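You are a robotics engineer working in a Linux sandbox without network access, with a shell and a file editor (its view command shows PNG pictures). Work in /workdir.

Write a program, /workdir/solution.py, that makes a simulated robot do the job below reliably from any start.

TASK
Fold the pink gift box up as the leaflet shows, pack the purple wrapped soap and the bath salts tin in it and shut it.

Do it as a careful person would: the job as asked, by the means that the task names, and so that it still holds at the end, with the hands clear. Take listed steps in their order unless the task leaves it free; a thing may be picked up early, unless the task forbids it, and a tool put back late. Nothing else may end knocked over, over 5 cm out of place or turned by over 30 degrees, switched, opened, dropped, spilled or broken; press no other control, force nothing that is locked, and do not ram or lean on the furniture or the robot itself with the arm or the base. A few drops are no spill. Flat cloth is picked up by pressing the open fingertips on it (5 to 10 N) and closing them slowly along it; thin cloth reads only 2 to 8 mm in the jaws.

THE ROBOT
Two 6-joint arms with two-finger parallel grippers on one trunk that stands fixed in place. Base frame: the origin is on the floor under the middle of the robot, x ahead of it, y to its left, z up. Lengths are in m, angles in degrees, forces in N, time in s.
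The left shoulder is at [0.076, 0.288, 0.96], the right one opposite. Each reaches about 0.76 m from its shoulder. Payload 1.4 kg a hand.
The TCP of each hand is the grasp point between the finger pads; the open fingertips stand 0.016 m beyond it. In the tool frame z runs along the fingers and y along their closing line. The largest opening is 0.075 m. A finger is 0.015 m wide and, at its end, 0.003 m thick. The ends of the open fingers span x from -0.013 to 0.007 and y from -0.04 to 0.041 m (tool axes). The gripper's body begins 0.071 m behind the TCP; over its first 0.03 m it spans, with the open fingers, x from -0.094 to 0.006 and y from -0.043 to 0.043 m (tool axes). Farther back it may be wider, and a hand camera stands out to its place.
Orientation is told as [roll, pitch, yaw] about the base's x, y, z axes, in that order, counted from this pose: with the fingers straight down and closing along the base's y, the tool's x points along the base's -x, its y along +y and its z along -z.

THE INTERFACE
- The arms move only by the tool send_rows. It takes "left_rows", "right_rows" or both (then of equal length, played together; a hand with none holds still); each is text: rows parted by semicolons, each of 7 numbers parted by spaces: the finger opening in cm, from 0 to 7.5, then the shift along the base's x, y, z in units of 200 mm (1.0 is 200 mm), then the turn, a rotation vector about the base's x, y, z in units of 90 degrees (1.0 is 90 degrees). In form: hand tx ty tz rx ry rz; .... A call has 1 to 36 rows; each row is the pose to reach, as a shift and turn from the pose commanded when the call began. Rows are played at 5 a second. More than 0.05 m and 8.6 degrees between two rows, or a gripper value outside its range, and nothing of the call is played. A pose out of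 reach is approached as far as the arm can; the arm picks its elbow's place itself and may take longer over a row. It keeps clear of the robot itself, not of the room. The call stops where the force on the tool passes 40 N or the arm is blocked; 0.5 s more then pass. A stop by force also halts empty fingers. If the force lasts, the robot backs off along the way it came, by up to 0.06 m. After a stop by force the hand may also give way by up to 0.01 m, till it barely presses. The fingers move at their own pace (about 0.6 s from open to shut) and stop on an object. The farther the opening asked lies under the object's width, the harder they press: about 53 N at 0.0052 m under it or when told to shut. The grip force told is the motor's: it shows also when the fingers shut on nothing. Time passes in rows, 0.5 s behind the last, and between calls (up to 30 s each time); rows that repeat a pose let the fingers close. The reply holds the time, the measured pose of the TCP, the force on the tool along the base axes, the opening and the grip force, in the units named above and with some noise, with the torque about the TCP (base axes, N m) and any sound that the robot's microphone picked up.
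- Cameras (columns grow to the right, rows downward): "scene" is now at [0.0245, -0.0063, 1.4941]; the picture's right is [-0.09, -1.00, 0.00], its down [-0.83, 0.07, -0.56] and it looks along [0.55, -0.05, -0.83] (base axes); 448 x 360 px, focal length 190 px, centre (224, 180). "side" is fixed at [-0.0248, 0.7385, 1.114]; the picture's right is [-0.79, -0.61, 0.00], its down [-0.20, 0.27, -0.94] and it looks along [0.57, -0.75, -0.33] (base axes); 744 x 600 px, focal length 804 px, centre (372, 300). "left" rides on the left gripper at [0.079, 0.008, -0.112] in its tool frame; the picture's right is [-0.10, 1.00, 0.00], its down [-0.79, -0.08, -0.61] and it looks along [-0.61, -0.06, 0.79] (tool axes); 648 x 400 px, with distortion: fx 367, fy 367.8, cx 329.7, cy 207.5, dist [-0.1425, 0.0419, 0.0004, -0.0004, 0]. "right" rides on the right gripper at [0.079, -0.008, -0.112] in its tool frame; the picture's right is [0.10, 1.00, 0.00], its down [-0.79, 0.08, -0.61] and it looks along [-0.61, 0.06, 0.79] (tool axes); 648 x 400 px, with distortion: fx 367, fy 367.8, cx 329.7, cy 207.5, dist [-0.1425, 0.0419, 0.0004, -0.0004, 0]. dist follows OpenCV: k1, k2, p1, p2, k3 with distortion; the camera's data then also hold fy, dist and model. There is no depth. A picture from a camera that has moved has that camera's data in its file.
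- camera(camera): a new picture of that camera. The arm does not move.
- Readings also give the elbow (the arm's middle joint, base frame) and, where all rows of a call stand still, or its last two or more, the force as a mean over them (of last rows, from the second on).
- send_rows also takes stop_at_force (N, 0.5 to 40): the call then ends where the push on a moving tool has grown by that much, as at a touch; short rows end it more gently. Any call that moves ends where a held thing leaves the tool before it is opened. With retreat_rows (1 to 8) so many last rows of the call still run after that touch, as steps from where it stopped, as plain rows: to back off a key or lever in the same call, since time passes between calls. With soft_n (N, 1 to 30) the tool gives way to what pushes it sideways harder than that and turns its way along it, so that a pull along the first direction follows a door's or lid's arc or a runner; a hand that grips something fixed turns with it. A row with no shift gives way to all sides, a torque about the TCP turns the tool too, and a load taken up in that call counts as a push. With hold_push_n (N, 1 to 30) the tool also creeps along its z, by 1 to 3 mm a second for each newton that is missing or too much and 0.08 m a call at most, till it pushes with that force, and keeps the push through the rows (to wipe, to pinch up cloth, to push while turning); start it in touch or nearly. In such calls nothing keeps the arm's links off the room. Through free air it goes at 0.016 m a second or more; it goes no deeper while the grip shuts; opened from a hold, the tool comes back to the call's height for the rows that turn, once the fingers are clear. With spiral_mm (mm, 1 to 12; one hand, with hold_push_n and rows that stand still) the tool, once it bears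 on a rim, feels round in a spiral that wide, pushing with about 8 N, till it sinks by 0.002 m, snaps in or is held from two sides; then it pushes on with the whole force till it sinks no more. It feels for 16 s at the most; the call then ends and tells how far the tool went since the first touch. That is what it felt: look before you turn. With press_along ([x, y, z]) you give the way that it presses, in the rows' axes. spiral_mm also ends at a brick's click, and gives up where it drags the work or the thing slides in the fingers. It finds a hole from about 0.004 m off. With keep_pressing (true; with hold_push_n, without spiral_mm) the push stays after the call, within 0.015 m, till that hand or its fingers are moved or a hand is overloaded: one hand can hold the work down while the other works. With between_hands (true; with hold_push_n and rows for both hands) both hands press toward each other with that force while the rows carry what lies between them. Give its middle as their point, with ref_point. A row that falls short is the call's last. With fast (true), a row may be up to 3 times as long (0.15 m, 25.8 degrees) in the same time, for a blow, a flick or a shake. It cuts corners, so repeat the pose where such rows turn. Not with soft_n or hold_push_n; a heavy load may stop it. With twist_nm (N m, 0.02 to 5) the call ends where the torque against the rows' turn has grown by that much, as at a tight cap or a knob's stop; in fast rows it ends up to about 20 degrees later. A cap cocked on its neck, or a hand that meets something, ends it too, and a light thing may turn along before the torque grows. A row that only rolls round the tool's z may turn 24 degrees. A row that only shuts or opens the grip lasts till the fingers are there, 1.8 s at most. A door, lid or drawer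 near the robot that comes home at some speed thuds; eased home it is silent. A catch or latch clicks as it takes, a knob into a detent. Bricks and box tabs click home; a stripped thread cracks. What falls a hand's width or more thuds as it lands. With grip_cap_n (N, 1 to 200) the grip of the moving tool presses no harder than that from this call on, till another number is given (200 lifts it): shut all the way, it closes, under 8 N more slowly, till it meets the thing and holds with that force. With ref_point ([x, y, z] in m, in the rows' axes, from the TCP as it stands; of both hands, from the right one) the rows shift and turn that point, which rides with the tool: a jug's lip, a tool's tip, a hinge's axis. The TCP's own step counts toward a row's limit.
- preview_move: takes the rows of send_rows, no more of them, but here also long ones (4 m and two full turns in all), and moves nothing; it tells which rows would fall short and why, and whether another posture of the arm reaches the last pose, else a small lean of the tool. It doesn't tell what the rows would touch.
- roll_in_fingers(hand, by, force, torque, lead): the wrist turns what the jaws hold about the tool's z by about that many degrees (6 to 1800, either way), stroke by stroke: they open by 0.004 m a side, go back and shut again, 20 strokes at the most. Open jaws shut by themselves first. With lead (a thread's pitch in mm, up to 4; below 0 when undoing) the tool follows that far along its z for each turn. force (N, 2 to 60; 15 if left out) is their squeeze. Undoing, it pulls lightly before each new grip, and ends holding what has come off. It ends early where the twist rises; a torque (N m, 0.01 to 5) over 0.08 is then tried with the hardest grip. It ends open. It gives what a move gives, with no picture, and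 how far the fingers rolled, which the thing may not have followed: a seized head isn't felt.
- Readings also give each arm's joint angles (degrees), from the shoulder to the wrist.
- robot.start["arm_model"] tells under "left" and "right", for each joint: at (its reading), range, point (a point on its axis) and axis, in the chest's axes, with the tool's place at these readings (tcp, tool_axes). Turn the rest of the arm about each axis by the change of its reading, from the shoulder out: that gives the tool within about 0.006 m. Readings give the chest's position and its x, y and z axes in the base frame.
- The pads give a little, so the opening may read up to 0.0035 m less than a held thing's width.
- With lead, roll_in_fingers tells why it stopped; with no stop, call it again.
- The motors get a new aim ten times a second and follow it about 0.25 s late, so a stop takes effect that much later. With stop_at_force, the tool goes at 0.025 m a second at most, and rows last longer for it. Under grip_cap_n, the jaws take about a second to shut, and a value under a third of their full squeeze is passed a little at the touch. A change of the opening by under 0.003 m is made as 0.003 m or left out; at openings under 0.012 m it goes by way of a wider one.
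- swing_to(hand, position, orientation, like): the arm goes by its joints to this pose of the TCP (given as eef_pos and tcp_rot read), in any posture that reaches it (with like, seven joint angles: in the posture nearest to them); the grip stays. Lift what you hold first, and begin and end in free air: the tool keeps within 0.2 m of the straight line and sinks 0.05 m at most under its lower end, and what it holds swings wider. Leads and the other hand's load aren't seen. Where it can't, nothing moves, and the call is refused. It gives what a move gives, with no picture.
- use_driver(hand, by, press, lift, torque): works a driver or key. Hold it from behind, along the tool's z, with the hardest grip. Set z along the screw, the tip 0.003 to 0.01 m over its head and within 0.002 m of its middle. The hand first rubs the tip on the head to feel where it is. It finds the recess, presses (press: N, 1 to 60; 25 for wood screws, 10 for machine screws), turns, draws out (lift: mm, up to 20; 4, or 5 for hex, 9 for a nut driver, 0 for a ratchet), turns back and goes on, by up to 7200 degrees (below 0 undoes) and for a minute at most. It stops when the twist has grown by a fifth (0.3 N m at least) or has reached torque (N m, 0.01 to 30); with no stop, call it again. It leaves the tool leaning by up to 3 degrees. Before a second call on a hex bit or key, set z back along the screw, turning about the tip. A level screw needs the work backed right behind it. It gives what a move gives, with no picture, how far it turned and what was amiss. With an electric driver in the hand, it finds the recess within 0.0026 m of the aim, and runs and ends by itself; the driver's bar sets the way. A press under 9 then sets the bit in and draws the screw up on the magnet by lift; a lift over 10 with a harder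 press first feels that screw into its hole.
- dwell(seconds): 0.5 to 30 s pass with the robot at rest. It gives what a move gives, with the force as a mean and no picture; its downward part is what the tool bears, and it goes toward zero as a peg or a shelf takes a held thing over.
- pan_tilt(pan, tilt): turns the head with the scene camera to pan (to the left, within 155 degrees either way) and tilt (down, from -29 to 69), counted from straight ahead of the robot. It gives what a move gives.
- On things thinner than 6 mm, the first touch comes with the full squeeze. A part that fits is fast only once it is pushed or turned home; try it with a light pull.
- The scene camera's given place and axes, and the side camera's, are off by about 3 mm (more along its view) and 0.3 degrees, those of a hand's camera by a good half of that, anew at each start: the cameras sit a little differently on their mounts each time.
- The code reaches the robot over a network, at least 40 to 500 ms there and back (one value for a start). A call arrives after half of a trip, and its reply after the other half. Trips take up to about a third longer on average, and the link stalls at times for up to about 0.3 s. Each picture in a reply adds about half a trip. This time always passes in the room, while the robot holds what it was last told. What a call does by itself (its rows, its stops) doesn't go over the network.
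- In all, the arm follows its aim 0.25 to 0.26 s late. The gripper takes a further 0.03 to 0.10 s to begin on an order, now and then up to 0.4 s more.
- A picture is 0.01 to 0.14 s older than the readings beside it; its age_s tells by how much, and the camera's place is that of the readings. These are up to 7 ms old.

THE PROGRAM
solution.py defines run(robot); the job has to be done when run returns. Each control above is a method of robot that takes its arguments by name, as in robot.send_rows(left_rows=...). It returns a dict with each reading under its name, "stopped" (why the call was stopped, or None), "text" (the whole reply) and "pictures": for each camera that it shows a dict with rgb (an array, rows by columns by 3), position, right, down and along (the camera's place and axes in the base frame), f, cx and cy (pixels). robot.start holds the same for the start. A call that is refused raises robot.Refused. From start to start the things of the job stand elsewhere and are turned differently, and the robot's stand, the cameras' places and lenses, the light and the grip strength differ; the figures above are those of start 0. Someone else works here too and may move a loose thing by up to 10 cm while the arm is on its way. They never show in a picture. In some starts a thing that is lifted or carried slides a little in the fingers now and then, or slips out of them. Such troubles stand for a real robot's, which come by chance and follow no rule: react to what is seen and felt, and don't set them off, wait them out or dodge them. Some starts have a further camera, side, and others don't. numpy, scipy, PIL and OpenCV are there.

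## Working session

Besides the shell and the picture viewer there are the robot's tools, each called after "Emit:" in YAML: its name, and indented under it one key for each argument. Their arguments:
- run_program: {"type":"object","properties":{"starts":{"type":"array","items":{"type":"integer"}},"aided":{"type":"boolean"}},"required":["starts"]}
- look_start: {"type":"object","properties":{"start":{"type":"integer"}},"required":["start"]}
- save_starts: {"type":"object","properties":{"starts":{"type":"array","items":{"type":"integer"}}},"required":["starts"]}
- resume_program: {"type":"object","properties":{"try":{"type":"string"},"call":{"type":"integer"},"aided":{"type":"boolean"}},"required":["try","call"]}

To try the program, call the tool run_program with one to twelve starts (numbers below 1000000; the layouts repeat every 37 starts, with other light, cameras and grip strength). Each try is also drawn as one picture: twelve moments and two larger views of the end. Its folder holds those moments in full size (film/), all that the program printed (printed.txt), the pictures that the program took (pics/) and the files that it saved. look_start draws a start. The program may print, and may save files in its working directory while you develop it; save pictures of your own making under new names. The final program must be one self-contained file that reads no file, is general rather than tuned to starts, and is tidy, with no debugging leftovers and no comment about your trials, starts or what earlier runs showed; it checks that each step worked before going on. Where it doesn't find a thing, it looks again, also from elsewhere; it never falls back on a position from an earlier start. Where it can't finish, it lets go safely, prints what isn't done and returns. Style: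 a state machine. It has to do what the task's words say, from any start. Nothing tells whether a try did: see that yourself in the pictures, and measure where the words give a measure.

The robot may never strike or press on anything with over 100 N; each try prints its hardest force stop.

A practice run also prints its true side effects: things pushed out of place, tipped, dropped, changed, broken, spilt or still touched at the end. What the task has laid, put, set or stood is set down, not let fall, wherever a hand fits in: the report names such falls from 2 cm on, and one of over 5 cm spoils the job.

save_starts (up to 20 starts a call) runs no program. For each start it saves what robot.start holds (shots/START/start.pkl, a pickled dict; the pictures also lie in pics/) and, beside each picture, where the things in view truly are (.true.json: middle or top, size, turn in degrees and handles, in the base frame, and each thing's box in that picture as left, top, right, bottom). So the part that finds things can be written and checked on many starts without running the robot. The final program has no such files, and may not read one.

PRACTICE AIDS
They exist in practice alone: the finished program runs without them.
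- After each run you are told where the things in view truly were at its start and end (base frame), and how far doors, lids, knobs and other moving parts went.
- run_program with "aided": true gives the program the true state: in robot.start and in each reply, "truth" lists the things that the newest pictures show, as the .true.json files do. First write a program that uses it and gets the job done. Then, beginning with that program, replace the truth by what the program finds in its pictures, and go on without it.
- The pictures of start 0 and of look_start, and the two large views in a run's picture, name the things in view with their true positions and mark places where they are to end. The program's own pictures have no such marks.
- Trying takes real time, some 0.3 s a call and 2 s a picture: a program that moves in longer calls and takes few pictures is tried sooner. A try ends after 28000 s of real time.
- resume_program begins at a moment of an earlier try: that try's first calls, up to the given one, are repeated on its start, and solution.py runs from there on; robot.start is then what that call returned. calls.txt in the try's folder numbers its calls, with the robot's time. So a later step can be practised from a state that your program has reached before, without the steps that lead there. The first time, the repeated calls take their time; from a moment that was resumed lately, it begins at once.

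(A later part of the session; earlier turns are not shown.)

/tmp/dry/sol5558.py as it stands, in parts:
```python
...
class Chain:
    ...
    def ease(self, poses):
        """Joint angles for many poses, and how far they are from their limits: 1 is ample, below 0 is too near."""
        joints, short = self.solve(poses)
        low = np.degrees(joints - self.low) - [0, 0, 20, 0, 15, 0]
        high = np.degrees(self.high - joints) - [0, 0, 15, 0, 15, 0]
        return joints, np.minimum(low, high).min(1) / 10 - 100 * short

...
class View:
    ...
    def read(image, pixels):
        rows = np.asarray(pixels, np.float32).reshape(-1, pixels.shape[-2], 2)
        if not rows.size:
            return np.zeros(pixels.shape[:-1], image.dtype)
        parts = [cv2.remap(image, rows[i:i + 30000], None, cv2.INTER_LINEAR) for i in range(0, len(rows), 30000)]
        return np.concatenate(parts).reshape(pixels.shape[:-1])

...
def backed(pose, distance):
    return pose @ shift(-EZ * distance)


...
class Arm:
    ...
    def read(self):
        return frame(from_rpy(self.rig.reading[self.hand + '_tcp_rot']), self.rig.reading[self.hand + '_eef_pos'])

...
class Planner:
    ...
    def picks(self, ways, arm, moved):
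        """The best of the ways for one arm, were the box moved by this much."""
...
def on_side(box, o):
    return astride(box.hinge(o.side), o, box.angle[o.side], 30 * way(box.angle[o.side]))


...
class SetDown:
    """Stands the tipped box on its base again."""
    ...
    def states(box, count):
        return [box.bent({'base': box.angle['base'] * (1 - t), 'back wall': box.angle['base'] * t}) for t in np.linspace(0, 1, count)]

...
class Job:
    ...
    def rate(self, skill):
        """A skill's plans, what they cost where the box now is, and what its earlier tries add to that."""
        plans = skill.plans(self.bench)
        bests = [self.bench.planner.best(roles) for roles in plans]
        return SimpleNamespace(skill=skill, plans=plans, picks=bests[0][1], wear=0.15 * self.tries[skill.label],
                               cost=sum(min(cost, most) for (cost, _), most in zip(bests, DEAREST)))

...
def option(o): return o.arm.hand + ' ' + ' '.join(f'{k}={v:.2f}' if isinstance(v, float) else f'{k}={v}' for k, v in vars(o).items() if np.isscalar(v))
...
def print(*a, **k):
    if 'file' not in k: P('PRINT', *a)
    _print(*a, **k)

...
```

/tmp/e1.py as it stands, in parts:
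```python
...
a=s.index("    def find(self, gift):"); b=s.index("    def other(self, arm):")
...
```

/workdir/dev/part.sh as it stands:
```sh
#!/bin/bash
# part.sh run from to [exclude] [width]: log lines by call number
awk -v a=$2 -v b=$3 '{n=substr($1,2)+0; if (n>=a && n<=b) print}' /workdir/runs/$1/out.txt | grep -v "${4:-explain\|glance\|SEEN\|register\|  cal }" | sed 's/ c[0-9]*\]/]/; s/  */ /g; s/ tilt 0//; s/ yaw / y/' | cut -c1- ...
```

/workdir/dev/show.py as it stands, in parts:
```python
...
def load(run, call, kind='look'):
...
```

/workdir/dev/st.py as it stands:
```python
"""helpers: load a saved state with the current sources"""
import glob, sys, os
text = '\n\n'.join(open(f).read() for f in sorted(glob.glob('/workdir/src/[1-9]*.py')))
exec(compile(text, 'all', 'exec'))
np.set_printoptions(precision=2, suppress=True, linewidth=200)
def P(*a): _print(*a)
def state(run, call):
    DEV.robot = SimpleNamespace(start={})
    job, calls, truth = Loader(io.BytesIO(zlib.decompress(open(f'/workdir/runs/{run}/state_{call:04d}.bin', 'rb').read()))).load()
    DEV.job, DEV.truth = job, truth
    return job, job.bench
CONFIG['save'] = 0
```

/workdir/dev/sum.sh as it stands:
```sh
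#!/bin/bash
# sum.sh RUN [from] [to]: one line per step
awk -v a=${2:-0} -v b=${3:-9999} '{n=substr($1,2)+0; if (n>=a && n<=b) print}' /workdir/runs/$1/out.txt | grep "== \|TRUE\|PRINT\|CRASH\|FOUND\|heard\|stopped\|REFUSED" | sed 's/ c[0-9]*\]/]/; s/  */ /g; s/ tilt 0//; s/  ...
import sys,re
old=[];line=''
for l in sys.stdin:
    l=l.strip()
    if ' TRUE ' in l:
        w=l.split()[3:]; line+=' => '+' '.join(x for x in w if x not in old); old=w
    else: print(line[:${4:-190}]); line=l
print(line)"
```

```bash
cd /workdir; dev/sum.sh 101_start2 330 620 | cut -c1-180; echo; dev/sum.sh 101_start18 100 280 | cut -c1-180
```

```text
 => 401,227,722 y8.0 fw=90 wt=81 iw=98 rs=89 rfe=90 rbe=87 ls=89 lfe=90 lbe=88
[342 t1012] == CARRY for back wall up left left side f1 t-0 y=-0 c0 -> 442,147,721 y38.0 fw= => 439,148,722 y37.0
[352 t1058]  back wall up right c0.26 | left c0.04 => 428,163,770 tilt 43 bw=43 rbe=92 lbe=92
[368 t1127] == CARRY for left wing left right side f-1 t-1.28 y=0 c0.01 -> 412,164,770 y22.3 bas => 411,165,770 y23.0
[379 t1163]  left wing left f1 t0 y=12 d8 m28 c0.15 => lw=30
[391 t1204]  left wing left f1 t-15 y=12 d0 m36 c0.24 => lw=57
[403 t1248]  left wing left f-1 t0 y=0 d0 m20 c0.06 => lw=99
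[415 t1292] == CARRY for right wing left right side f-1 t-1.20 y=0 c0.01 -> 431,251,770 y158.0 ba => 430,254,770 y158.0
[426 t1337]  right wing left f-1 t0 y=12 d8 m20 c0.21 => bw=42 rw=21
[437 t1369]  right wing left f-1 t0 y=0 d0 m36 c0.18 => 433,253,770 42 rw=39
[450 t1404]  right wing left f-1 t0 y=0 d0 m28 c0.17 => rw=91
[460 t1445] == CARRY for flap left right side f-1 t-0.78 y=0 c0 -> 503,263,769 y113.0 ba => 498,260,769 y112.0 41 bw=41
[470 t1476]  flap left f1 t0 y=0 d8 m20 c0.16 => flap=20
[483 t1510]  flap left f1 t0 y=-24 d8 m28 c0.21 => flap=51
[493 t1534] == CARRY for stand the box on its base left right side f-1 t-0.06 y=0 c0 -> 499,258,768 y127.6 ba => 499,259,769 y127.0 bw=42 rs=90
[504 t1564]  stand the box on its base left right side f-1 t-15 y=0 c0.12
[526 t1641] PRINT Setback: the box is lost
[529 t1651] PRINT Setback: the table, the leaflet, the tray or the box is not to be seen
[545 t1704] PRINT Setback: the box is lost
[560 t1768] PRINT Setback: the box is lost
[563 t1783] PRINT Setback: the table, the leaflet, the tray or the box is not to be seen
[578 t1849] PRINT Setback: the box is lost
[593 t1914] PRINT Setback: the box is lost
[608 t1982] PRINT Setback: the box is lost
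[608 t1982] PRINT Not done: stand the box on its base and all that follows.

 => 327,142,722 y-158.0 rs=77 ls=82
[108 t338] == CARRY for right front ear left left side f-1 t-0 y=-0 c0 -> 385,222,721 y157.1 rs => 381,220,722 y158.0 ls=80
[118 t366]  right front ear left f-1 t85 y=3 c0 | right left side f1 t-40 y=-20 c0.22
[138 t420]  right front ear left f-1 t85 y=3 c0 | right left side f1 t-40 y=-20 c0.22 => 381,222,722 y157.0 rfe=63
[156 t471] == CARRY for left front ear left left side f-1 t-0 y=-0 c0 -> 320,104,721 y-142.2 r => 315,104,722 y-143.0 ls=78
[168 t515]  left front ear left f-1 t-85 y=-3 c0.02 | right right side f1 t20 y=20 c0.23 => 317,106,722 rs=78 ls=79 lfe=62
[189 t577] == CARRY for right back ear left left side f-1 t-20 y=-0 c0.10 -> 415,183,721 y157.4 rs => 412,186,722 y158.0 ls=76
[202 t623]  right back ear left f1 t-105 y=-3 c0.33 | right left side f1 t-40 y=-20 c0.25 => 414,188,722 rs=77 rbe=88 ls=79
[221 t686] PRINT Setback: no way to left back ear => 
[224 t697] PRINT Setback: no way to left back ear => 
[231 t716] PRINT Setback: no way to left back ear => 
[232 t716] == CARRY for left back ear left left side f-1 t-20 y=-0 c0.10 -> 332,111,721 y173.6 rs
[241 t755] PRINT Setback: the left arm cannot follow
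[255 t786] PRINT Setback: the box is lost
[258 t793] PRINT Setback: the table, the leaflet, the tray or the box is not to be seen
[260 t795] PRINT Setback: the table, the leaflet, the tray or the box is not to be seen
[262 t797] PRINT Setback: the table, the leaflet, the tray or the box is not to be seen
[264 t799] PRINT Setback: the table, the leaflet, the tray or the box is not to be seen
[266 t801] PRINT Setback: the table, the leaflet, the tray or the box is not to be seen
[268 t803] PRINT Setback: the table, the leaflet, the tray or the box is not to be seen
[270 t805] PRINT Setback: the table, the leaflet, the tray or the box is not to be seen
[270 t805] PRINT Not done: left back ear and all that follows.
```

```bash
cd /workdir; dev/part.sh 101_start2 503 527 zzz 200 | head -40; grep -n "Setback\|stopped" runs/101_start2/out.txt | head -4; echo;  dev/part.sh 101_start18 229 250 zzz 200 | head -40
```

```text
[504 t1564] explain 1 n 159/177 share 0.90 score 4697 missed [] | 499,259,769 y127.2 base=41 fw=89 wt=86 iw=93 flap=50 rs=89 rfe=90 rbe=92 rw=90 ls=89 lfe=90 lbe=90 lw=99
[504 t1564] SEEN 499,259,769 y127.2 base=41 fw=90 wt=86 iw=93 flap=50 rs=89 rfe=90 rbe=92 rw=90 ls=89 lfe=90 lbe=90 lw=99
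[504 t1564] TRUE 499,259,769 y127.0 tilt 41 fw=90 wt=81 iw=98 bw=42 flap=51 rs=90 rfe=90 rbe=92 rw=91 ls=89 lfe=90 lbe=92 lw=99
[504 t1564] == WORK stand the box on its base left side=right side flip=-1 tilt=-15.00 y=0.00 cost=0.12
[507 t1575] glance n 58/80 share 0.72 score 3723 missed [] view [-1.3 -0.5 0.1 -0.3 0.1 -0. ] box 1,0
[508 t1577] take:558 l miss 2,1,2 w28 F -2,0,0 
[509 t1578] sett:806 l miss 0,-1,0 w28 F 0,-1,-2 
[510 t1580] take:560 l miss 0,-1,-1 w2 F 1,-1,0 499,260,769 y=126.0 t=42
[511 t1583] do:19 l miss 1,0,-2 w2 F -6,-1,0 511,270,723 t=1 bw=41
[512 t1585] let_:564 l miss 1,-1,-1 w22 F -5,-2,1 511,270,721 t=0
[513 t1586] let_:565 l miss -17,-4,15 w22 F -6,-1,0 
[516 t1606] explain 1 n 12/82 share 0.15 score 2048 missed ['wt', 'bw', 'rs', 'lw'] | 477,253,722 y109.0 fw=89 wt=86 iw=93 bw=42 flap=50 rs=89 rfe=90 rbe=92 rw=90 ls=89 lfe=90 lbe=91 lw=99
[518 t1614] explain 2 n 5/138 share 0.04 score 470 missed ['fw', 'wt', 'lid', 'flap', 'rs', 'rw'] | 492,221,768 y147.3 base=41 fw=89 wt=86 iw=93 bw=51 lid=6 flap=50 rs=89 rfe=90 rbe=92 rw=90 ls=89 lfe
[520 t1620] explain 3 n 27/306 share 0.09 score 284 missed ['base', 'fw', 'wt', 'lid', 'flap', 'rs', 'rw', 'ls'] | 517,242,768 y178.4 base=41 fw=89 wt=86 iw=93 bw=51 lid=10 flap=50 rs=89 rfe=90 rbe=92
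[522 t1624] explain 4 n 35/465 share 0.08 score 883 missed ['base', 'fw', 'wt', 'lid', 'flap', 'rs', 'rw', 'ls'] | 517,241,768 y178.4 base=41 fw=89 wt=86 iw=93 bw=51 lid=9 flap=50 rs=89 rfe=90 rbe=92 
[524 t1633] explain 4 n 13/295 share 0.04 score 3392 missed ['fw', 'wt', 'bw', 'rs', 'rbe', 'rw', 'ls', 'lbe', 'lw'] | 463,309,722 y88.6 fw=89 wt=86 iw=93 bw=20 lid=-6 flap=50 rs=89 rfe=90 rbe=92 rw=9
[526 t1641] explain 4 n 11/346 share 0.03 score 941 missed ['fw', 'wt', 'bw', 'rs', 'rbe', 'rw', 'ls', 'lbe', 'lw'] | 483,307,722 y112.5 fw=89 wt=86 iw=93 bw=21 lid=-6 flap=50 rs=89 rfe=90 rbe=92 rw=9
[526 t1641] PRINT Setback: the box is lost
114:[103 t332 c27]   stopped: stopped in row 6 (left hand): the force on the tool passed its limit at 40 N (the readings
116:[103 t332 c27] PRINT Setback: stopped in row 6 (left hand): the force on the tool passed its limit at 40 N (the readings are from after the stop)
162:[145 t462 c32] PRINT Setback: the right arm could not be calibrated
301:[289 t889 c59]   stopped: stopped in row 4 (right hand): the held thing left the tool; the commanded pose is now the

[229 t713] explain 2 n 237/286 share 0.83 score 8614 missed ['fw'] | 414,190,722 y158.2 rs=80 rfe=63 rbe=87 ls=78 lfe=62
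[231 t716] explain 3 n 373/448 share 0.83 score 13010 missed [] | 413,190,722 y158.4 rs=78 rfe=63 rbe=86 ls=78 lfe=63
[231 t716] SEEN 413,190,721 y158.4 rs=78 rfe=63 rbe=86 ls=78 lfe=63
[231 t716] TRUE 414,188,722 y158.0 rs=77 rfe=63 rbe=88 ls=79 lfe=62
[231 t716] PRINT Setback: no way to fold the left back ear
[232 t716] explain 1 n 135/164 share 0.82 score 4401 missed [] | 412,191,722 y158.6 rs=78 rfe=63 rbe=87 ls=78 lfe=63
[232 t716] SEEN 412,191,721 y158.6 rs=78 rfe=63 rbe=87 ls=78 lfe=63
[232 t716] TRUE 414,188,722 y158.0 rs=77 rfe=63 rbe=88 ls=79 lfe=62
[232 t716] == CARRY for fold the left back ear left side=left side flip=-1 tilt=-20.00 y=-0.00 cost=0.10 -> 332,111,721 y173.6 rs
[236 t746] glance n 60/67 share 0.90 score 3665 missed [] view [ 0.4 0.6 -0.3 -0.1 -0.4 0. ] box 0,0
[237 t747] take:558 l miss 2,0,5 w28 F 2,0,0 
[238 t748] sett:806 l miss 1,-1,0 w28 F -4,2,0 
[239 t750] take:560 l miss 0,-1,0 w2 F 1,-1,0 410,189,722 ls=77
[240 t753] do:602 l miss -1,2,2 w2 F -5,4,1 332,109,722 y=173.0
[241 t755] let_:564 l miss -1,2,2 w22 F -3,2,1 
[241 t755] let_:565 l miss 0,0,0 w22 F -3,2,1 
[241 t755] PRINT Setback: the left arm cannot follow
[242 t757] out of reach
[245 t765] explain 1 n 3/55 share 0.05 score 3348 missed ['fw', 'ls', 'lfe'] | 271,55,721 y-174.3 rs=78 rfe=64 rbe=87 ls=77 lfe=62
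[247 t768] explain 2 n 11/146 share 0.08 score 5489 missed ['bw', 'lid', 'flap', 'rbe', 'rw', 'ls', 'lbe'] | 268,188,722 y-178.9 rs=78 rfe=64 rbe=86 ls=78 lfe=63
[249 t773] explain 3 n 8/218 share 0.04 score 6968 missed ['rs', 'rbe', 'rw', 'ls', 'lfe'] | 273,66,722 y-146.7 rs=78 rfe=64 rbe=87 ls=77 lfe=63
```

```bash
cd /workdir; ls runs/101_start2/my_05[01]* runs/101_start18/my_02[34]*; sed -n '510,517p' runs/101_start2/calls.txt; sed -n '240,246p' runs/101_start18/calls.txt; cat src/15_arm.py; python3 - <<'E'
import cv2,glob,numpy as np
fs=sorted(glob.glob('runs/101_start2/my_050[4-9]*.jpg')+glob.glob('runs/101_start2/my_051[0-8]*.jpg'))[:4]+sorted(glob.glob('runs/101_start18/my_023[6-9]*.jpg')+glob.glob('runs/101_start18/my_024[0-6]*.jpg'))[:2]
im=[cv2.imread(f) for f in fs]
for f,i in zip(fs,im): cv2.putText(i,f[5:],(5,20),0,0.6,(0,0,255),2)
cv2.imwrite('view/a.png',np.vstack([np.hstack(im[:2]),np.hstack(im[2:4]),np.hstack(im[4:])]))
E
```

```text
runs/101_start18/my_0231_left.jpg
runs/101_start18/my_0232_left.jpg
runs/101_start18/my_0236_left.jpg
runs/101_start18/my_0245_left.jpg
runs/101_start18/my_0247_left.jpg
runs/101_start18/my_0249_left.jpg
runs/101_start2/my_0504_left.jpg
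runs/101_start2/my_0507_left.jpg
runs/101_start2/my_0516_left.jpg
runs/101_start2/my_0518_left.jpg
510 1579.5 s send_rows
511 1583.2 s send_rows
512 1584.6 s send_rows
513 1586.1 s send_rows
514 1599.0 s send_rows
515 1605.9 s send_rows
516 1606.0 s camera
517 1614.5 s send_rows
240 753.3 s send_rows
241 754.7 s send_rows
242 756.9 s send_rows
243 764.5 s send_rows
244 765.4 s swing_to
245 765.5 s camera
246 767.8 s send_rows
# ---------------------------------------------------------------- the arms' shape

TIP = np.array([0, 0, 0.016])
# Along a finger: z, least x, greatest x and thickness, in the tool frame.
FINGER = np.array([(-71, -94, 8, 29), (-65, -90, 8, 27), (-52, -60, 8, 23), (-40, -38, 8, 19), (-30, -28, 7.5, 16),
                   (-20, -20, 7, 13), (-10, -15, 6.5, 10), (0, -11, 6, 7), (8, -8, 5.5, 5), (16, -5, 5, 3)]) * MM
TRUNK = Block(np.eye(4), (-0.2, -0.15, 0.3), (0.125, 0.15, 1.5))
SHELF = Block(np.eye(4), (-0.12, -0.42, 0.79), (0.168, 0.42, 0.86))
# The joints trail their command by friction (radians), and give way to a load (N m per radian).
LAG = np.radians([0.25, 0.8, 0.5, 0.5, 0.45, 0.38])
STIFFNESS = np.array([80, 80, 80, 10, 10, 10.0])
# An arm counts as blocked if its tool stays much farther than this behind its command.
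MOST_LEAD = 0.08


@functools.lru_cache(64)
def hand_parts(opening):
    """Points on the two fingers, the gripper's body, its motor and its camera, in the tool frame."""
    finger = np.array([(x, y, z) for z, x0, x1, thick in FINGER[1:]
                       for x in np.linspace(x0, x1, 2 + int((x1 - x0) / 0.022))
                       for y in (opening / 2, min(opening / 2 + thick, 0.05))])
    body = [(x, y, z) for x in (-94, -69, -44, -19, 6) for y in (-44, -22, 0, 22, 44) for z in (-71, -92)]
    motor = [(-44 + 30 * d.real, 30 * d.imag, z) for d in way(np.arange(8) * 45) for z in (-120, -150, -175, -197)]
    camera = [(82 + x, y, -122 + z) for x, z in ((-20, 0), (20, 0), (0, 20), (0, -20)) for y in (-22, 22)]
    camera += [(x, 0, -126) for x in (0, 20, 40)]
    return finger, finger * [1, -1, 1], np.array(body) * MM, np.array(motor) * MM, np.array(camera) * MM


def hand_distance(points, opening):
    """Roughly how far points in the tool frame lie outside the hand."""
    x, y, z = points[..., 0], np.abs(points[..., 1]), points[..., 2]
    x0, x1, thick = (np.interp(z, FINGER[:, 0], column) for column in FINGER.T[1:])
    fingers = [(x0 - x) * np.interp(z, (-0.05, -0.02), (0.5, 0.9)), x - x1, opening / 2 - y,
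               y - np.minimum(opening / 2 + thick, 0.05), z - 0.016, -0.075 - z]
    body = [np.abs(x + 0.044) - 0.05, y - 0.044, np.abs(z + 0.083) - 0.012]
    motor = [np.hypot(x + 0.044, y) - 0.03, np.abs(z + 0.145) - 0.052]
    camera = [np.abs(x - 0.082) - 0.02, y - 0.022, np.abs(z + 0.122) - 0.02]
    return functools.reduce(np.minimum, [functools.reduce(np.maximum, part) for part in (fingers, body, motor, camera)])


class Chain:
    """Kinematics of one arm."""

    def __init__(self, model, chest):
        self.used = [i for i, (low, high) in enumerate(model['range']) if high > low]
        self.zero = np.radians(model['at'])[self.used]
        self.low, self.high = np.radians(model['range'])[self.used].T
        self.point = np.array(model['point'])[self.used] + chest
        self.axis = np.array([unit(model['axis'][i]) for i in self.used])
        self.tool = frame(square(model['tool_axes']), np.add(model['tcp'], chest))

    def adjusted(self, offsets, moved):
        """The chain with offsets on its joints' readings, and moved as a whole."""
        chain = copy.copy(self)
        chain.zero, chain.tool = self.zero - offsets, moved @ self.tool
        chain.point, chain.axis = apply(moved, self.point), self.axis @ moved[:3, :3].T
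        return chain

    def links(self, joints):
        """For many postures, how each link has moved from where the model has it."""
        T, links = np.eye(4), []
        for point, axis, angle in zip(self.point, self.axis, (np.atleast_2d(joints) - self.zero).T[..., None, None]):
            K, M = np.cross(np.eye(3), axis), np.tile(np.eye(4), (len(angle), 1, 1))
            M[:, :3, :3] += np.sin(angle) * K + (1 - np.cos(angle)) * (K @ K)
            M[:, :3, 3] = point - M[:, :3, :3] @ point
            T = T @ M
            links.append(T)
        return links

    def poses(self, joints):
        return self.links(joints)[-1] @ self.tool

    def yields(self, joints, force, contact):
        """For many postures, how far the joints and the TCP must be sent on to push with a point of the tool."""
        links = np.stack(self.links(joints), 1)
        axes = np.einsum('nkij,kj->nki', links[..., :3, :3], self.axis)
        points = np.einsum('nkij,kj->nki', links[..., :3, :3], self.point) + links[..., :3, 3]
        tool = links[:, -1] @ self.tool
        leads = np.cross(axes, apply(tool, [contact]) - points) @ force / STIFFNESS
        return leads, np.linalg.norm(np.einsum('nk,nki->ni', leads, np.cross(axes, tool[:, None, :3, 3] - points)), axis=1)

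    def wrist(self):
        return self.point[5] + self.axis[5] * ((self.point[4] - self.point[5]) @ self.axis[5])

    def solve(self, poses):
        """Joint angles for many poses, and how far (m) each is out of reach."""
        def signed(a, b, axis):
            return np.arctan2(np.sum(np.cross(a, b) * axis, -1), np.sum(a * b, -1))

        sign, (_, side0, _, _, fifth0, sixth0) = np.sign(self.axis[0, 2]), self.axis
        up = self.axis[0] * sign
        out0 = np.cross(side0, up)
        p = (np.r_[self.point[1:4], [self.wrist()]] - self.point[0]) @ (out0 + 1j * up)
        M = np.asarray(poses) @ inv(self.tool)
        R = M[:, :3, :3]
        wrist, sixth = R @ self.wrist() + M[:, :3, 3] - self.point[0], R @ sixth0
        pan = np.arctan2(wrist @ side0, wrist @ out0)[:, None]
        out, side = np.cos(pan) * out0 + np.sin(pan) * side0, np.cos(pan) * side0 - np.sin(pan) * out0
        fifth = np.cross(side, sixth) * np.sign(np.cross(side0, sixth0) @ fifth0)
        fifth /= np.linalg.norm(fifth, axis=1)[:, None] + 1e-12
        pitch = (np.sum(fifth * out, 1) + 1j * fifth @ up) / (fifth0 @ (out0 + 1j * up))
        span = np.sum(wrist * out, 1) + 1j * wrist @ up - (p[3] - p[2]) * pitch - p[0]
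        a, b, c = abs(p[1] - p[0]), abs(p[2] - p[1]), abs(span)
        elbow = span / c * a * np.exp(1j * np.arccos(np.clip((a * a + c * c - b * b) / (2 * a * c), -1, 1)))
        upper, fore = elbow / (p[1] - p[0]), (span - elbow) / (p[2] - p[1])
        joints = self.zero + np.c_[pan * sign, -np.angle(upper), -np.angle(fore / upper), -np.angle(pitch / fore),
                                   signed(np.cross(fifth, side), sixth, fifth)
                                   - signed(np.cross(fifth0, side0), sixth0, fifth0), signed(fifth, R @ fifth0, sixth)]
        middle = (self.low + self.high) / 2
        return (joints - middle + np.pi) % (2 * np.pi) - np.pi + middle, np.maximum(c - a - b, 0)

    def ease(self, poses):
        """Joint angles for many poses, and how far they are from their limits: 1 is ample, below 0 is too near."""
        joints, short = self.solve(poses)
        low = np.degrees(joints - self.low) - [0, 0, 20, 0, 15, 0]
        high = np.degrees(self.high - joints) - [0, 0, 15, 0, 15, 0]
        return joints, np.minimum(low, high).min(1) / 10 - 100 * short

    def body(self, joints, opening):
        """Points of the hand, then centres of spheres along the wrist and the forearm; with their radii."""
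        links, hand, wrist = self.links(joints), np.vstack(hand_parts(opening)), self.wrist()
        out = unit(self.point[4] - wrist)
        points = np.concatenate([apply(links[5] @ self.tool, hand),
                                 apply(links[3], [wrist + out * 0.035, wrist + out * 0.06]),
                                 apply(links[2], np.linspace(self.point[2], self.point[3], 6))], 1)
        return points, np.r_[np.zeros(len(hand)), 0.033, 0.033, [0.038] * 5, 0.045]
```

View /workdir/view/a.png

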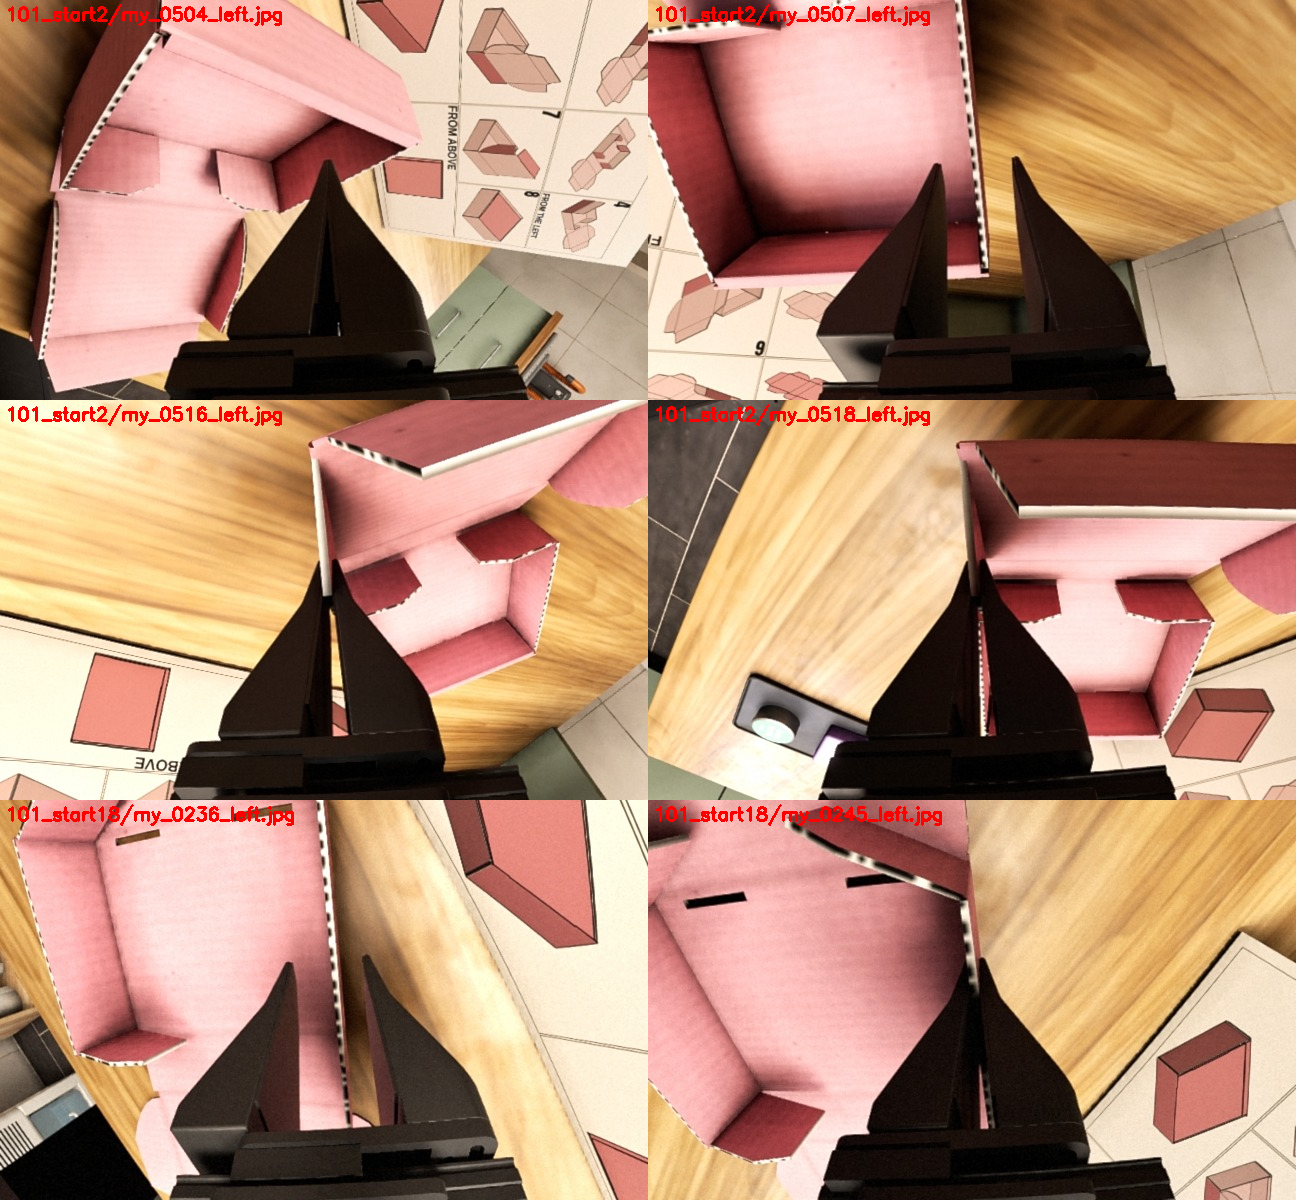

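```bash
cd /workdir; cat > /tmp/r.py <<'E'
exec(open('/workdir/dev/st.py').read())
job, b = state('101_start2', 504)
r = job.rate(SetDown()); o = r.picks[0]; arm = o.arm
print(option(o), np.degrees(arm.chain.low).round(), np.degrees(arm.chain.high).round())
S = SetDown.states(b.box, 8); end = on_side(S[-1], o)
for d in (0, 0.025, 0.05):
    j, e = arm.chain.ease([backed(end, d)]); print(d, np.degrees(j).round(1), e, backed(end, d)[:3, 3])
print(np.round(end[:3, :3], 2))
E
python3 /tmp/r.py; grep -n "" runs/101_start2/calls.txt | sed -n 513,516p; python3 - <<'E'
import json,glob
for f in sorted(glob.glob('/workdir/runs/101_start2/pics/5[01]*_left.json')): 
    d=json.load(open(f)); print(f[-14:], d['position'], d['along'])
E
```

```text
PRINT left side=right side flip=-1 tilt=-15.00 y=0.00 cost=0.12 [-148.  -88.    2.  -88.    2. -118.] [173. 118. 175.  88. 178. 118.]
left side=right side flip=-1 tilt=-15.00 y=0.00 cost=0.12 [-148.  -88.    2.  -88.    2. -118.] [173. 118. 175.  88. 178. 118.]
PRINT 0 [[-11.7  69.8  49.   77.7  80.4  24.2]] [1.03] [0.47 0.34 0.77]
0 [[-11.7  69.8  49.   77.7  80.4  24.2]] [1.03] [0.47 0.34 0.77]
PRINT 0.025 [[-12.1  69.9  43.2  83.5  80.5  23.8]] [0.45] [0.47 0.34 0.79]
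0.025 [[-12.1  69.9  43.2  83.5  80.5  23.8]] [0.45] [0.47 0.34 0.79]
PRINT 0.05 [[-12.4  71.4  34.8  90.5  80.6  23.5]] [-0.25] [0.48 0.35 0.82]
0.05 [[-12.4  71.4  34.8  90.5  80.6  23.5]] [-0.25] [0.48 0.35 0.82]
PRINT [[-0.77 -0.6  -0.2 ]
 [-0.58  0.8  -0.17]
 [ 0.26 -0.02 -0.97]]
[[-0.77 -0.6  -0.2 ]
 [-0.58  0.8  -0.17]
 [ 0.26 -0.02 -0.97]]
513:513 1586.1 s send_rows
514:514 1599.0 s send_rows
515:515 1605.9 s send_rows
516:516 1606.0 s camera
/502_left.json [0.2801, 0.1799, 0.9348] [0.5032, -0.2474, -0.8281]
/504_left.json [0.3244, 0.2825, 0.9423] [0.2369, -0.5307, -0.8138]
/506_left.json [0.2568, 0.0453, 0.916] [0.228, 0.518, -0.8244]
/514_left.json [0.2979, 0.0275, 0.9348] [0.0664, 0.5951, -0.8009]
/516_left.json [0.2776, 0.1136, 0.8766] [0.4105, 0.878, -0.2459]
```

```bash
cd /workdir; wc -l src/*.py; cat src/40_motion.py
```

```text
   133 src/10_geometry.py
   128 src/15_arm.py
   156 src/20_card.py
   191 src/30_vision.py
    90 src/35_room.py
   232 src/40_motion.py
   249 src/50_planner.py
   310 src/60_bench.py
   523 src/70_skills.py
   218 src/75_pack.py
   166 src/80_job.py
   140 src/90_dev.py
  2536 total
# ---------------------------------------------------------------- moving the arms

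HOME = {hand: frame(DOWN, (0.30, y, 0.95)) for hand, y in zip(HANDS, (0.42, -0.42))}

# A point of a move: the tool's pose, the opening (m) and the force (N) to push with. None keeps what was.
Key = collections.namedtuple('Key', 'pose opening push', defaults=(None, None, None))


def camera_pose(picture):
    return frame(square([picture['right'], picture['down'], picture['along']]), picture['position'])


def backed(pose, distance):
    return pose @ shift(-EZ * distance)


def raised(pose, height):
    return shift(EZ * height) @ pose


def tip_gap(A, B):
    return gap(A @ shift(TIP), B @ shift(TIP))


def steps_in(change, step, turn_step):
    return max(np.linalg.norm(change[:3]) / step, np.degrees(np.linalg.norm(change[3:])) / turn_step)


def between(a, b, t):
    """The key that lies at t on the fingertips' straight way from a to b."""
    d = tip_gap(b.pose, a.pose) * t
    return Key(shift(d[:3]) @ about(apply(a.pose, TIP), d[3:]) @ a.pose, b.opening, a.push + (b.push - a.push) * t)


class Arm:
    """One arm: its calibration, and what it has been told."""

    def __init__(self, rig, hand):
        start = rig.reading
        self.rig, self.hand = rig, hand
        self.nominal = self.chain = Chain(start['arm_model'][hand], np.array(start['chest position']))
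        self.calibrated, self.misses = None, 0
        self.mount = self.lens = inv(self.read()) @ camera_pose(start['pictures'][hand])
        self.sight = View(start['pictures'][hand], self.mount)
        self.hide(self.sight, 0.04, np.eye(4))
        # In the tool frame: the point that pushes, and the block that the hand carries.
        self.contact, self.load = TIP, None
        # The pose that the robot was last told, and whether that is known only roughly.
        self.commanded, self.adrift = self.read(), True
        self.stop()

    def stop(self):
        """Takes the place where the arm is for its aim."""
        self.goal, self.opening, self.push, self.lag = self.joints(), min(self.width(), 0.075), NONE, np.zeros(6)

    def read(self):
        return frame(from_rpy(self.rig.reading[self.hand + '_tcp_rot']), self.rig.reading[self.hand + '_eef_pos'])

    def width(self):
        return max(self.rig.reading[self.hand + '_grip_width'], 0)

    def grip(self):
        return self.rig.reading[self.hand + '_grip_force']

    def joints(self):
        return self.nominal.solve([self.read()])[0][0]

    def pose(self):
        return self.chain.poses(self.joints())[0]

    def aim(self):
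        return self.chain.poses(self.goal)[0]

    def miss(self):
        """From where the point of contact is to where it should be."""
        return apply(self.aim(), self.contact) - apply(self.pose(), self.contact)

    def go(self, *keys, **options):
        self.rig.move({self: keys}, **options)

    def swing(self, pose):
        """Goes to a pose in free air, after which the robot's command is known exactly."""
        joints = self.chain.solve([pose])[0][0]
        target = self.nominal.poses(joints)[0]
        self.rig.call('swing_to', hand=self.hand, position=target[:3, 3].tolist(),
                      orientation=to_rpy(target[:3, :3]).tolist(), like=np.insert(np.degrees(joints), 2, 0).tolist())
        self.commanded, self.goal, self.lag, self.adrift = target, joints, np.zeros(6), False

    def withdraw(self):
        """Opens the fingers a little, and backs them out and up as far as the arm can follow."""
        here, opening = self.read(), min(self.width() + 0.015, 0.075)
        keys = [Key(raised(backed(here, 0.05 * t), 0.04 * t * t), opening, NONE) for t in np.r_[0, 0, 0, np.linspace(0, 1, 8)]]
        with contextlib.suppress(Setback):
            self.rig.play({self: keys}, False, {'grip_cap_n': 200})
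        self.stop()

    def settle(self, tries=2, within=0.0008):
        """Leans each joint against its friction till the tool is at its aim."""
        for _ in range(tries):
            if np.linalg.norm(self.miss()) < within:
                break
            joints = self.joints()
            error, lead = self.goal - joints, self.nominal.solve([self.commanded])[0][0] - joints
            size = np.where(error * lead > 0, np.clip(np.abs(lead), 0.6 * LAG, 2 * LAG), 0.8 * LAG)
            self.lag = np.where(np.abs(error) > np.radians(0.04), np.sign(error) * size, 0.5 * lead)
            self.go(Key())

    def lead(self, joints, key):
        """By how much the joints must be sent on to push as a key says, or as hard as the robot lets them."""
        (lead,), (far,) = self.chain.yields(joints, key.push, self.contact)
        return lead * min(1, MOST_LEAD / far)

    def commands(self, keys):
        """What to tell the robot so that the tool passes these keys and pushes as they say."""
        path, short = self.chain.solve([key.pose for key in keys])
        beyond = np.abs(np.clip(path, self.chain.low, self.chain.high) - path)
        if short.max() > 0.015 or beyond.max() > 0.2 or np.abs(np.diff(np.r_[[self.goal], path], axis=0)).max() > 0.7:
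            raise Setback(f'the {self.hand} arm cannot follow')
        leads = []
        for joints, key in zip(path, keys):
            change = joints - self.goal
            self.lag = np.where(np.abs(change) > 1e-4, np.clip(self.lag + 3 * change, -LAG, LAG), self.lag)
            self.goal, self.opening, self.push = joints, key.opening, key.push
            leads.append(self.lag + (self.lead(joints, key) if key.push.any() else 0))
        poses = self.nominal.poses(np.clip(path + leads, self.chain.low + 0.03, self.chain.high - 0.03))
        return [Key(pose, key.opening, NONE) for pose, key in zip(poses, keys)]

    def hide(self, view, opening, tool):
        for part in hand_parts(round(opening, 3))[:3]:
            view.hide(apply(tool, part))

    def hide_whole(self, view):
        joints = self.joints()
        for part in hand_parts(round(self.width(), 3)):
            view.hide(apply(self.pose(), part), 8)
        places = [apply(T[0], p) for T, p in zip(self.chain.links(joints), self.chain.point)]
        ball = np.r_[np.eye(3), -np.eye(3)] * 0.05
        for a, b in zip(places[1:], places[2:]):
            view.hide(np.r_[a + ball, b + ball], 2)

    def picture(self):
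        picture = self.rig.call('camera', camera=self.hand)['pictures'][self.hand]
        joints = self.nominal.solve([camera_pose(picture) @ inv(self.mount)])[0][0]
        tool = self.chain.poses(joints)[0]
        view = View(picture, tool @ self.lens)
        view.joints = joints
        self.hide(view, self.width(), tool)
        view.hide(SHELF.grid(12))
        self.rig.arms[OTHER[self.hand]].hide_whole(view)
        return view


class Rig:
    """The robot, with its newest readings and a count of the clicks that it has heard."""

    def __init__(self, robot):
        self.robot, self.reading, self.clicks = robot, robot.start, 0
        self.arms = {hand: Arm(self, hand) for hand in HANDS}

    def call(self, name, **arguments):
        try:
            reply = getattr(self.robot, name)(**arguments)
        except self.robot.Refused as refusal:
            raise Setback(f'{name} was refused: {refusal}') from None
        if 'left_eef_pos' in reply:
            self.reading = reply
        self.clicks += ' '.join(re.findall('heard:.*', reply['text'])).count('click')
        return reply

    def wait(self, seconds):
        self.call('dwell', seconds=seconds)

    def picture(self):
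        picture = self.call('camera', camera='scene')['pictures']['scene']
        view = View(picture, camera_pose(picture))
        for arm in self.arms.values():
            arm.hide_whole(view)
        return view

    def move(self, keys, step=0.03, turn_step=6.0, hold=0, carrying=False, **options):
        """Takes one or both arms through their keys, in rows of at most step (m) and turn_step (degrees)."""
        now = {arm: Key(arm.aim(), arm.opening, arm.push) for arm in keys}
        paths = {arm: [] for arm in keys}
        for stage in zip(*keys.values()):
            stage = [key if isinstance(key, Key) else Key(key) for key in stage]
            then = {arm: Key(*(old if new is None else new for old, new in zip(now[arm], key)))
                    for arm, key in zip(keys, stage)}
            count = int(max(max(steps_in(tip_gap(then[arm].pose, now[arm].pose), step, turn_step),
                                np.linalg.norm(then[arm].push - now[arm].push) / 3) for arm in keys)) + 1
            for arm in keys:
                paths[arm] += [between(now[arm], then[arm], (i + 1) / count) for i in range(count)]
            now = then
        try:
            self.play({arm: arm.commands(path + path[-1:] * hold) for arm, path in paths.items()}, carrying, options)
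        except Setback:
            for arm in keys:
                arm.stop()
            raise

    def play(self, commands, carrying, options):
        queue = collections.deque(zip(*commands.values()))
        while queue:
            rows, last = [], [Key(arm.commanded, None, NONE) for arm in commands]
            while queue and len(rows) < 36:
                if max(steps_in(gap(b.pose, a.pose), 0.049, 8.5) for a, b in zip(last, queue[0])) > 1:
                    queue.appendleft([between(a, b, 0.5) for a, b in zip(last, queue[0])])
                else:
                    last = queue.popleft()
                    rows.append(last)
            text = {}
            for arm, column in zip(commands, zip(*rows)):
                numbers = [(np.clip(key.opening * 100, 0, 7.5), *gap(key.pose, arm.commanded) / np.repeat([0.2, np.pi / 2], 3))
                           for key in column]
                text[arm.hand + '_rows'] = '; '.join(' '.join(f'{x:.5f}' for x in row) for row in numbers)
            reply = self.call('send_rows', **text, **options)
            stopped = reply['stopped']
            for arm, key in zip(commands, last):
                arm.commanded = key.pose
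                arm.adrift |= 'out of reach' in reply['text']
            if stopped:
                self.resume(commands)
                if carrying or 'left the tool' not in stopped:
                    raise Setback(stopped.split(';')[0])
                queue.extendleft(rows[max(int(re.search(r'row (\d+)', stopped)[1]) - 1, 0):][::-1])

    def resume(self, moving):
        """A stop makes both arms forget their commands. One that was only holding is given its own back."""
        holding = {arm: [Key(arm.commanded, arm.opening, NONE)] * 2 for arm in self.arms.values() if arm not in moving and arm.push.any()}
        for arm in self.arms.values():
            arm.commanded, arm.adrift = arm.read(), True
        if holding:
            self.play(holding, False, {})
```

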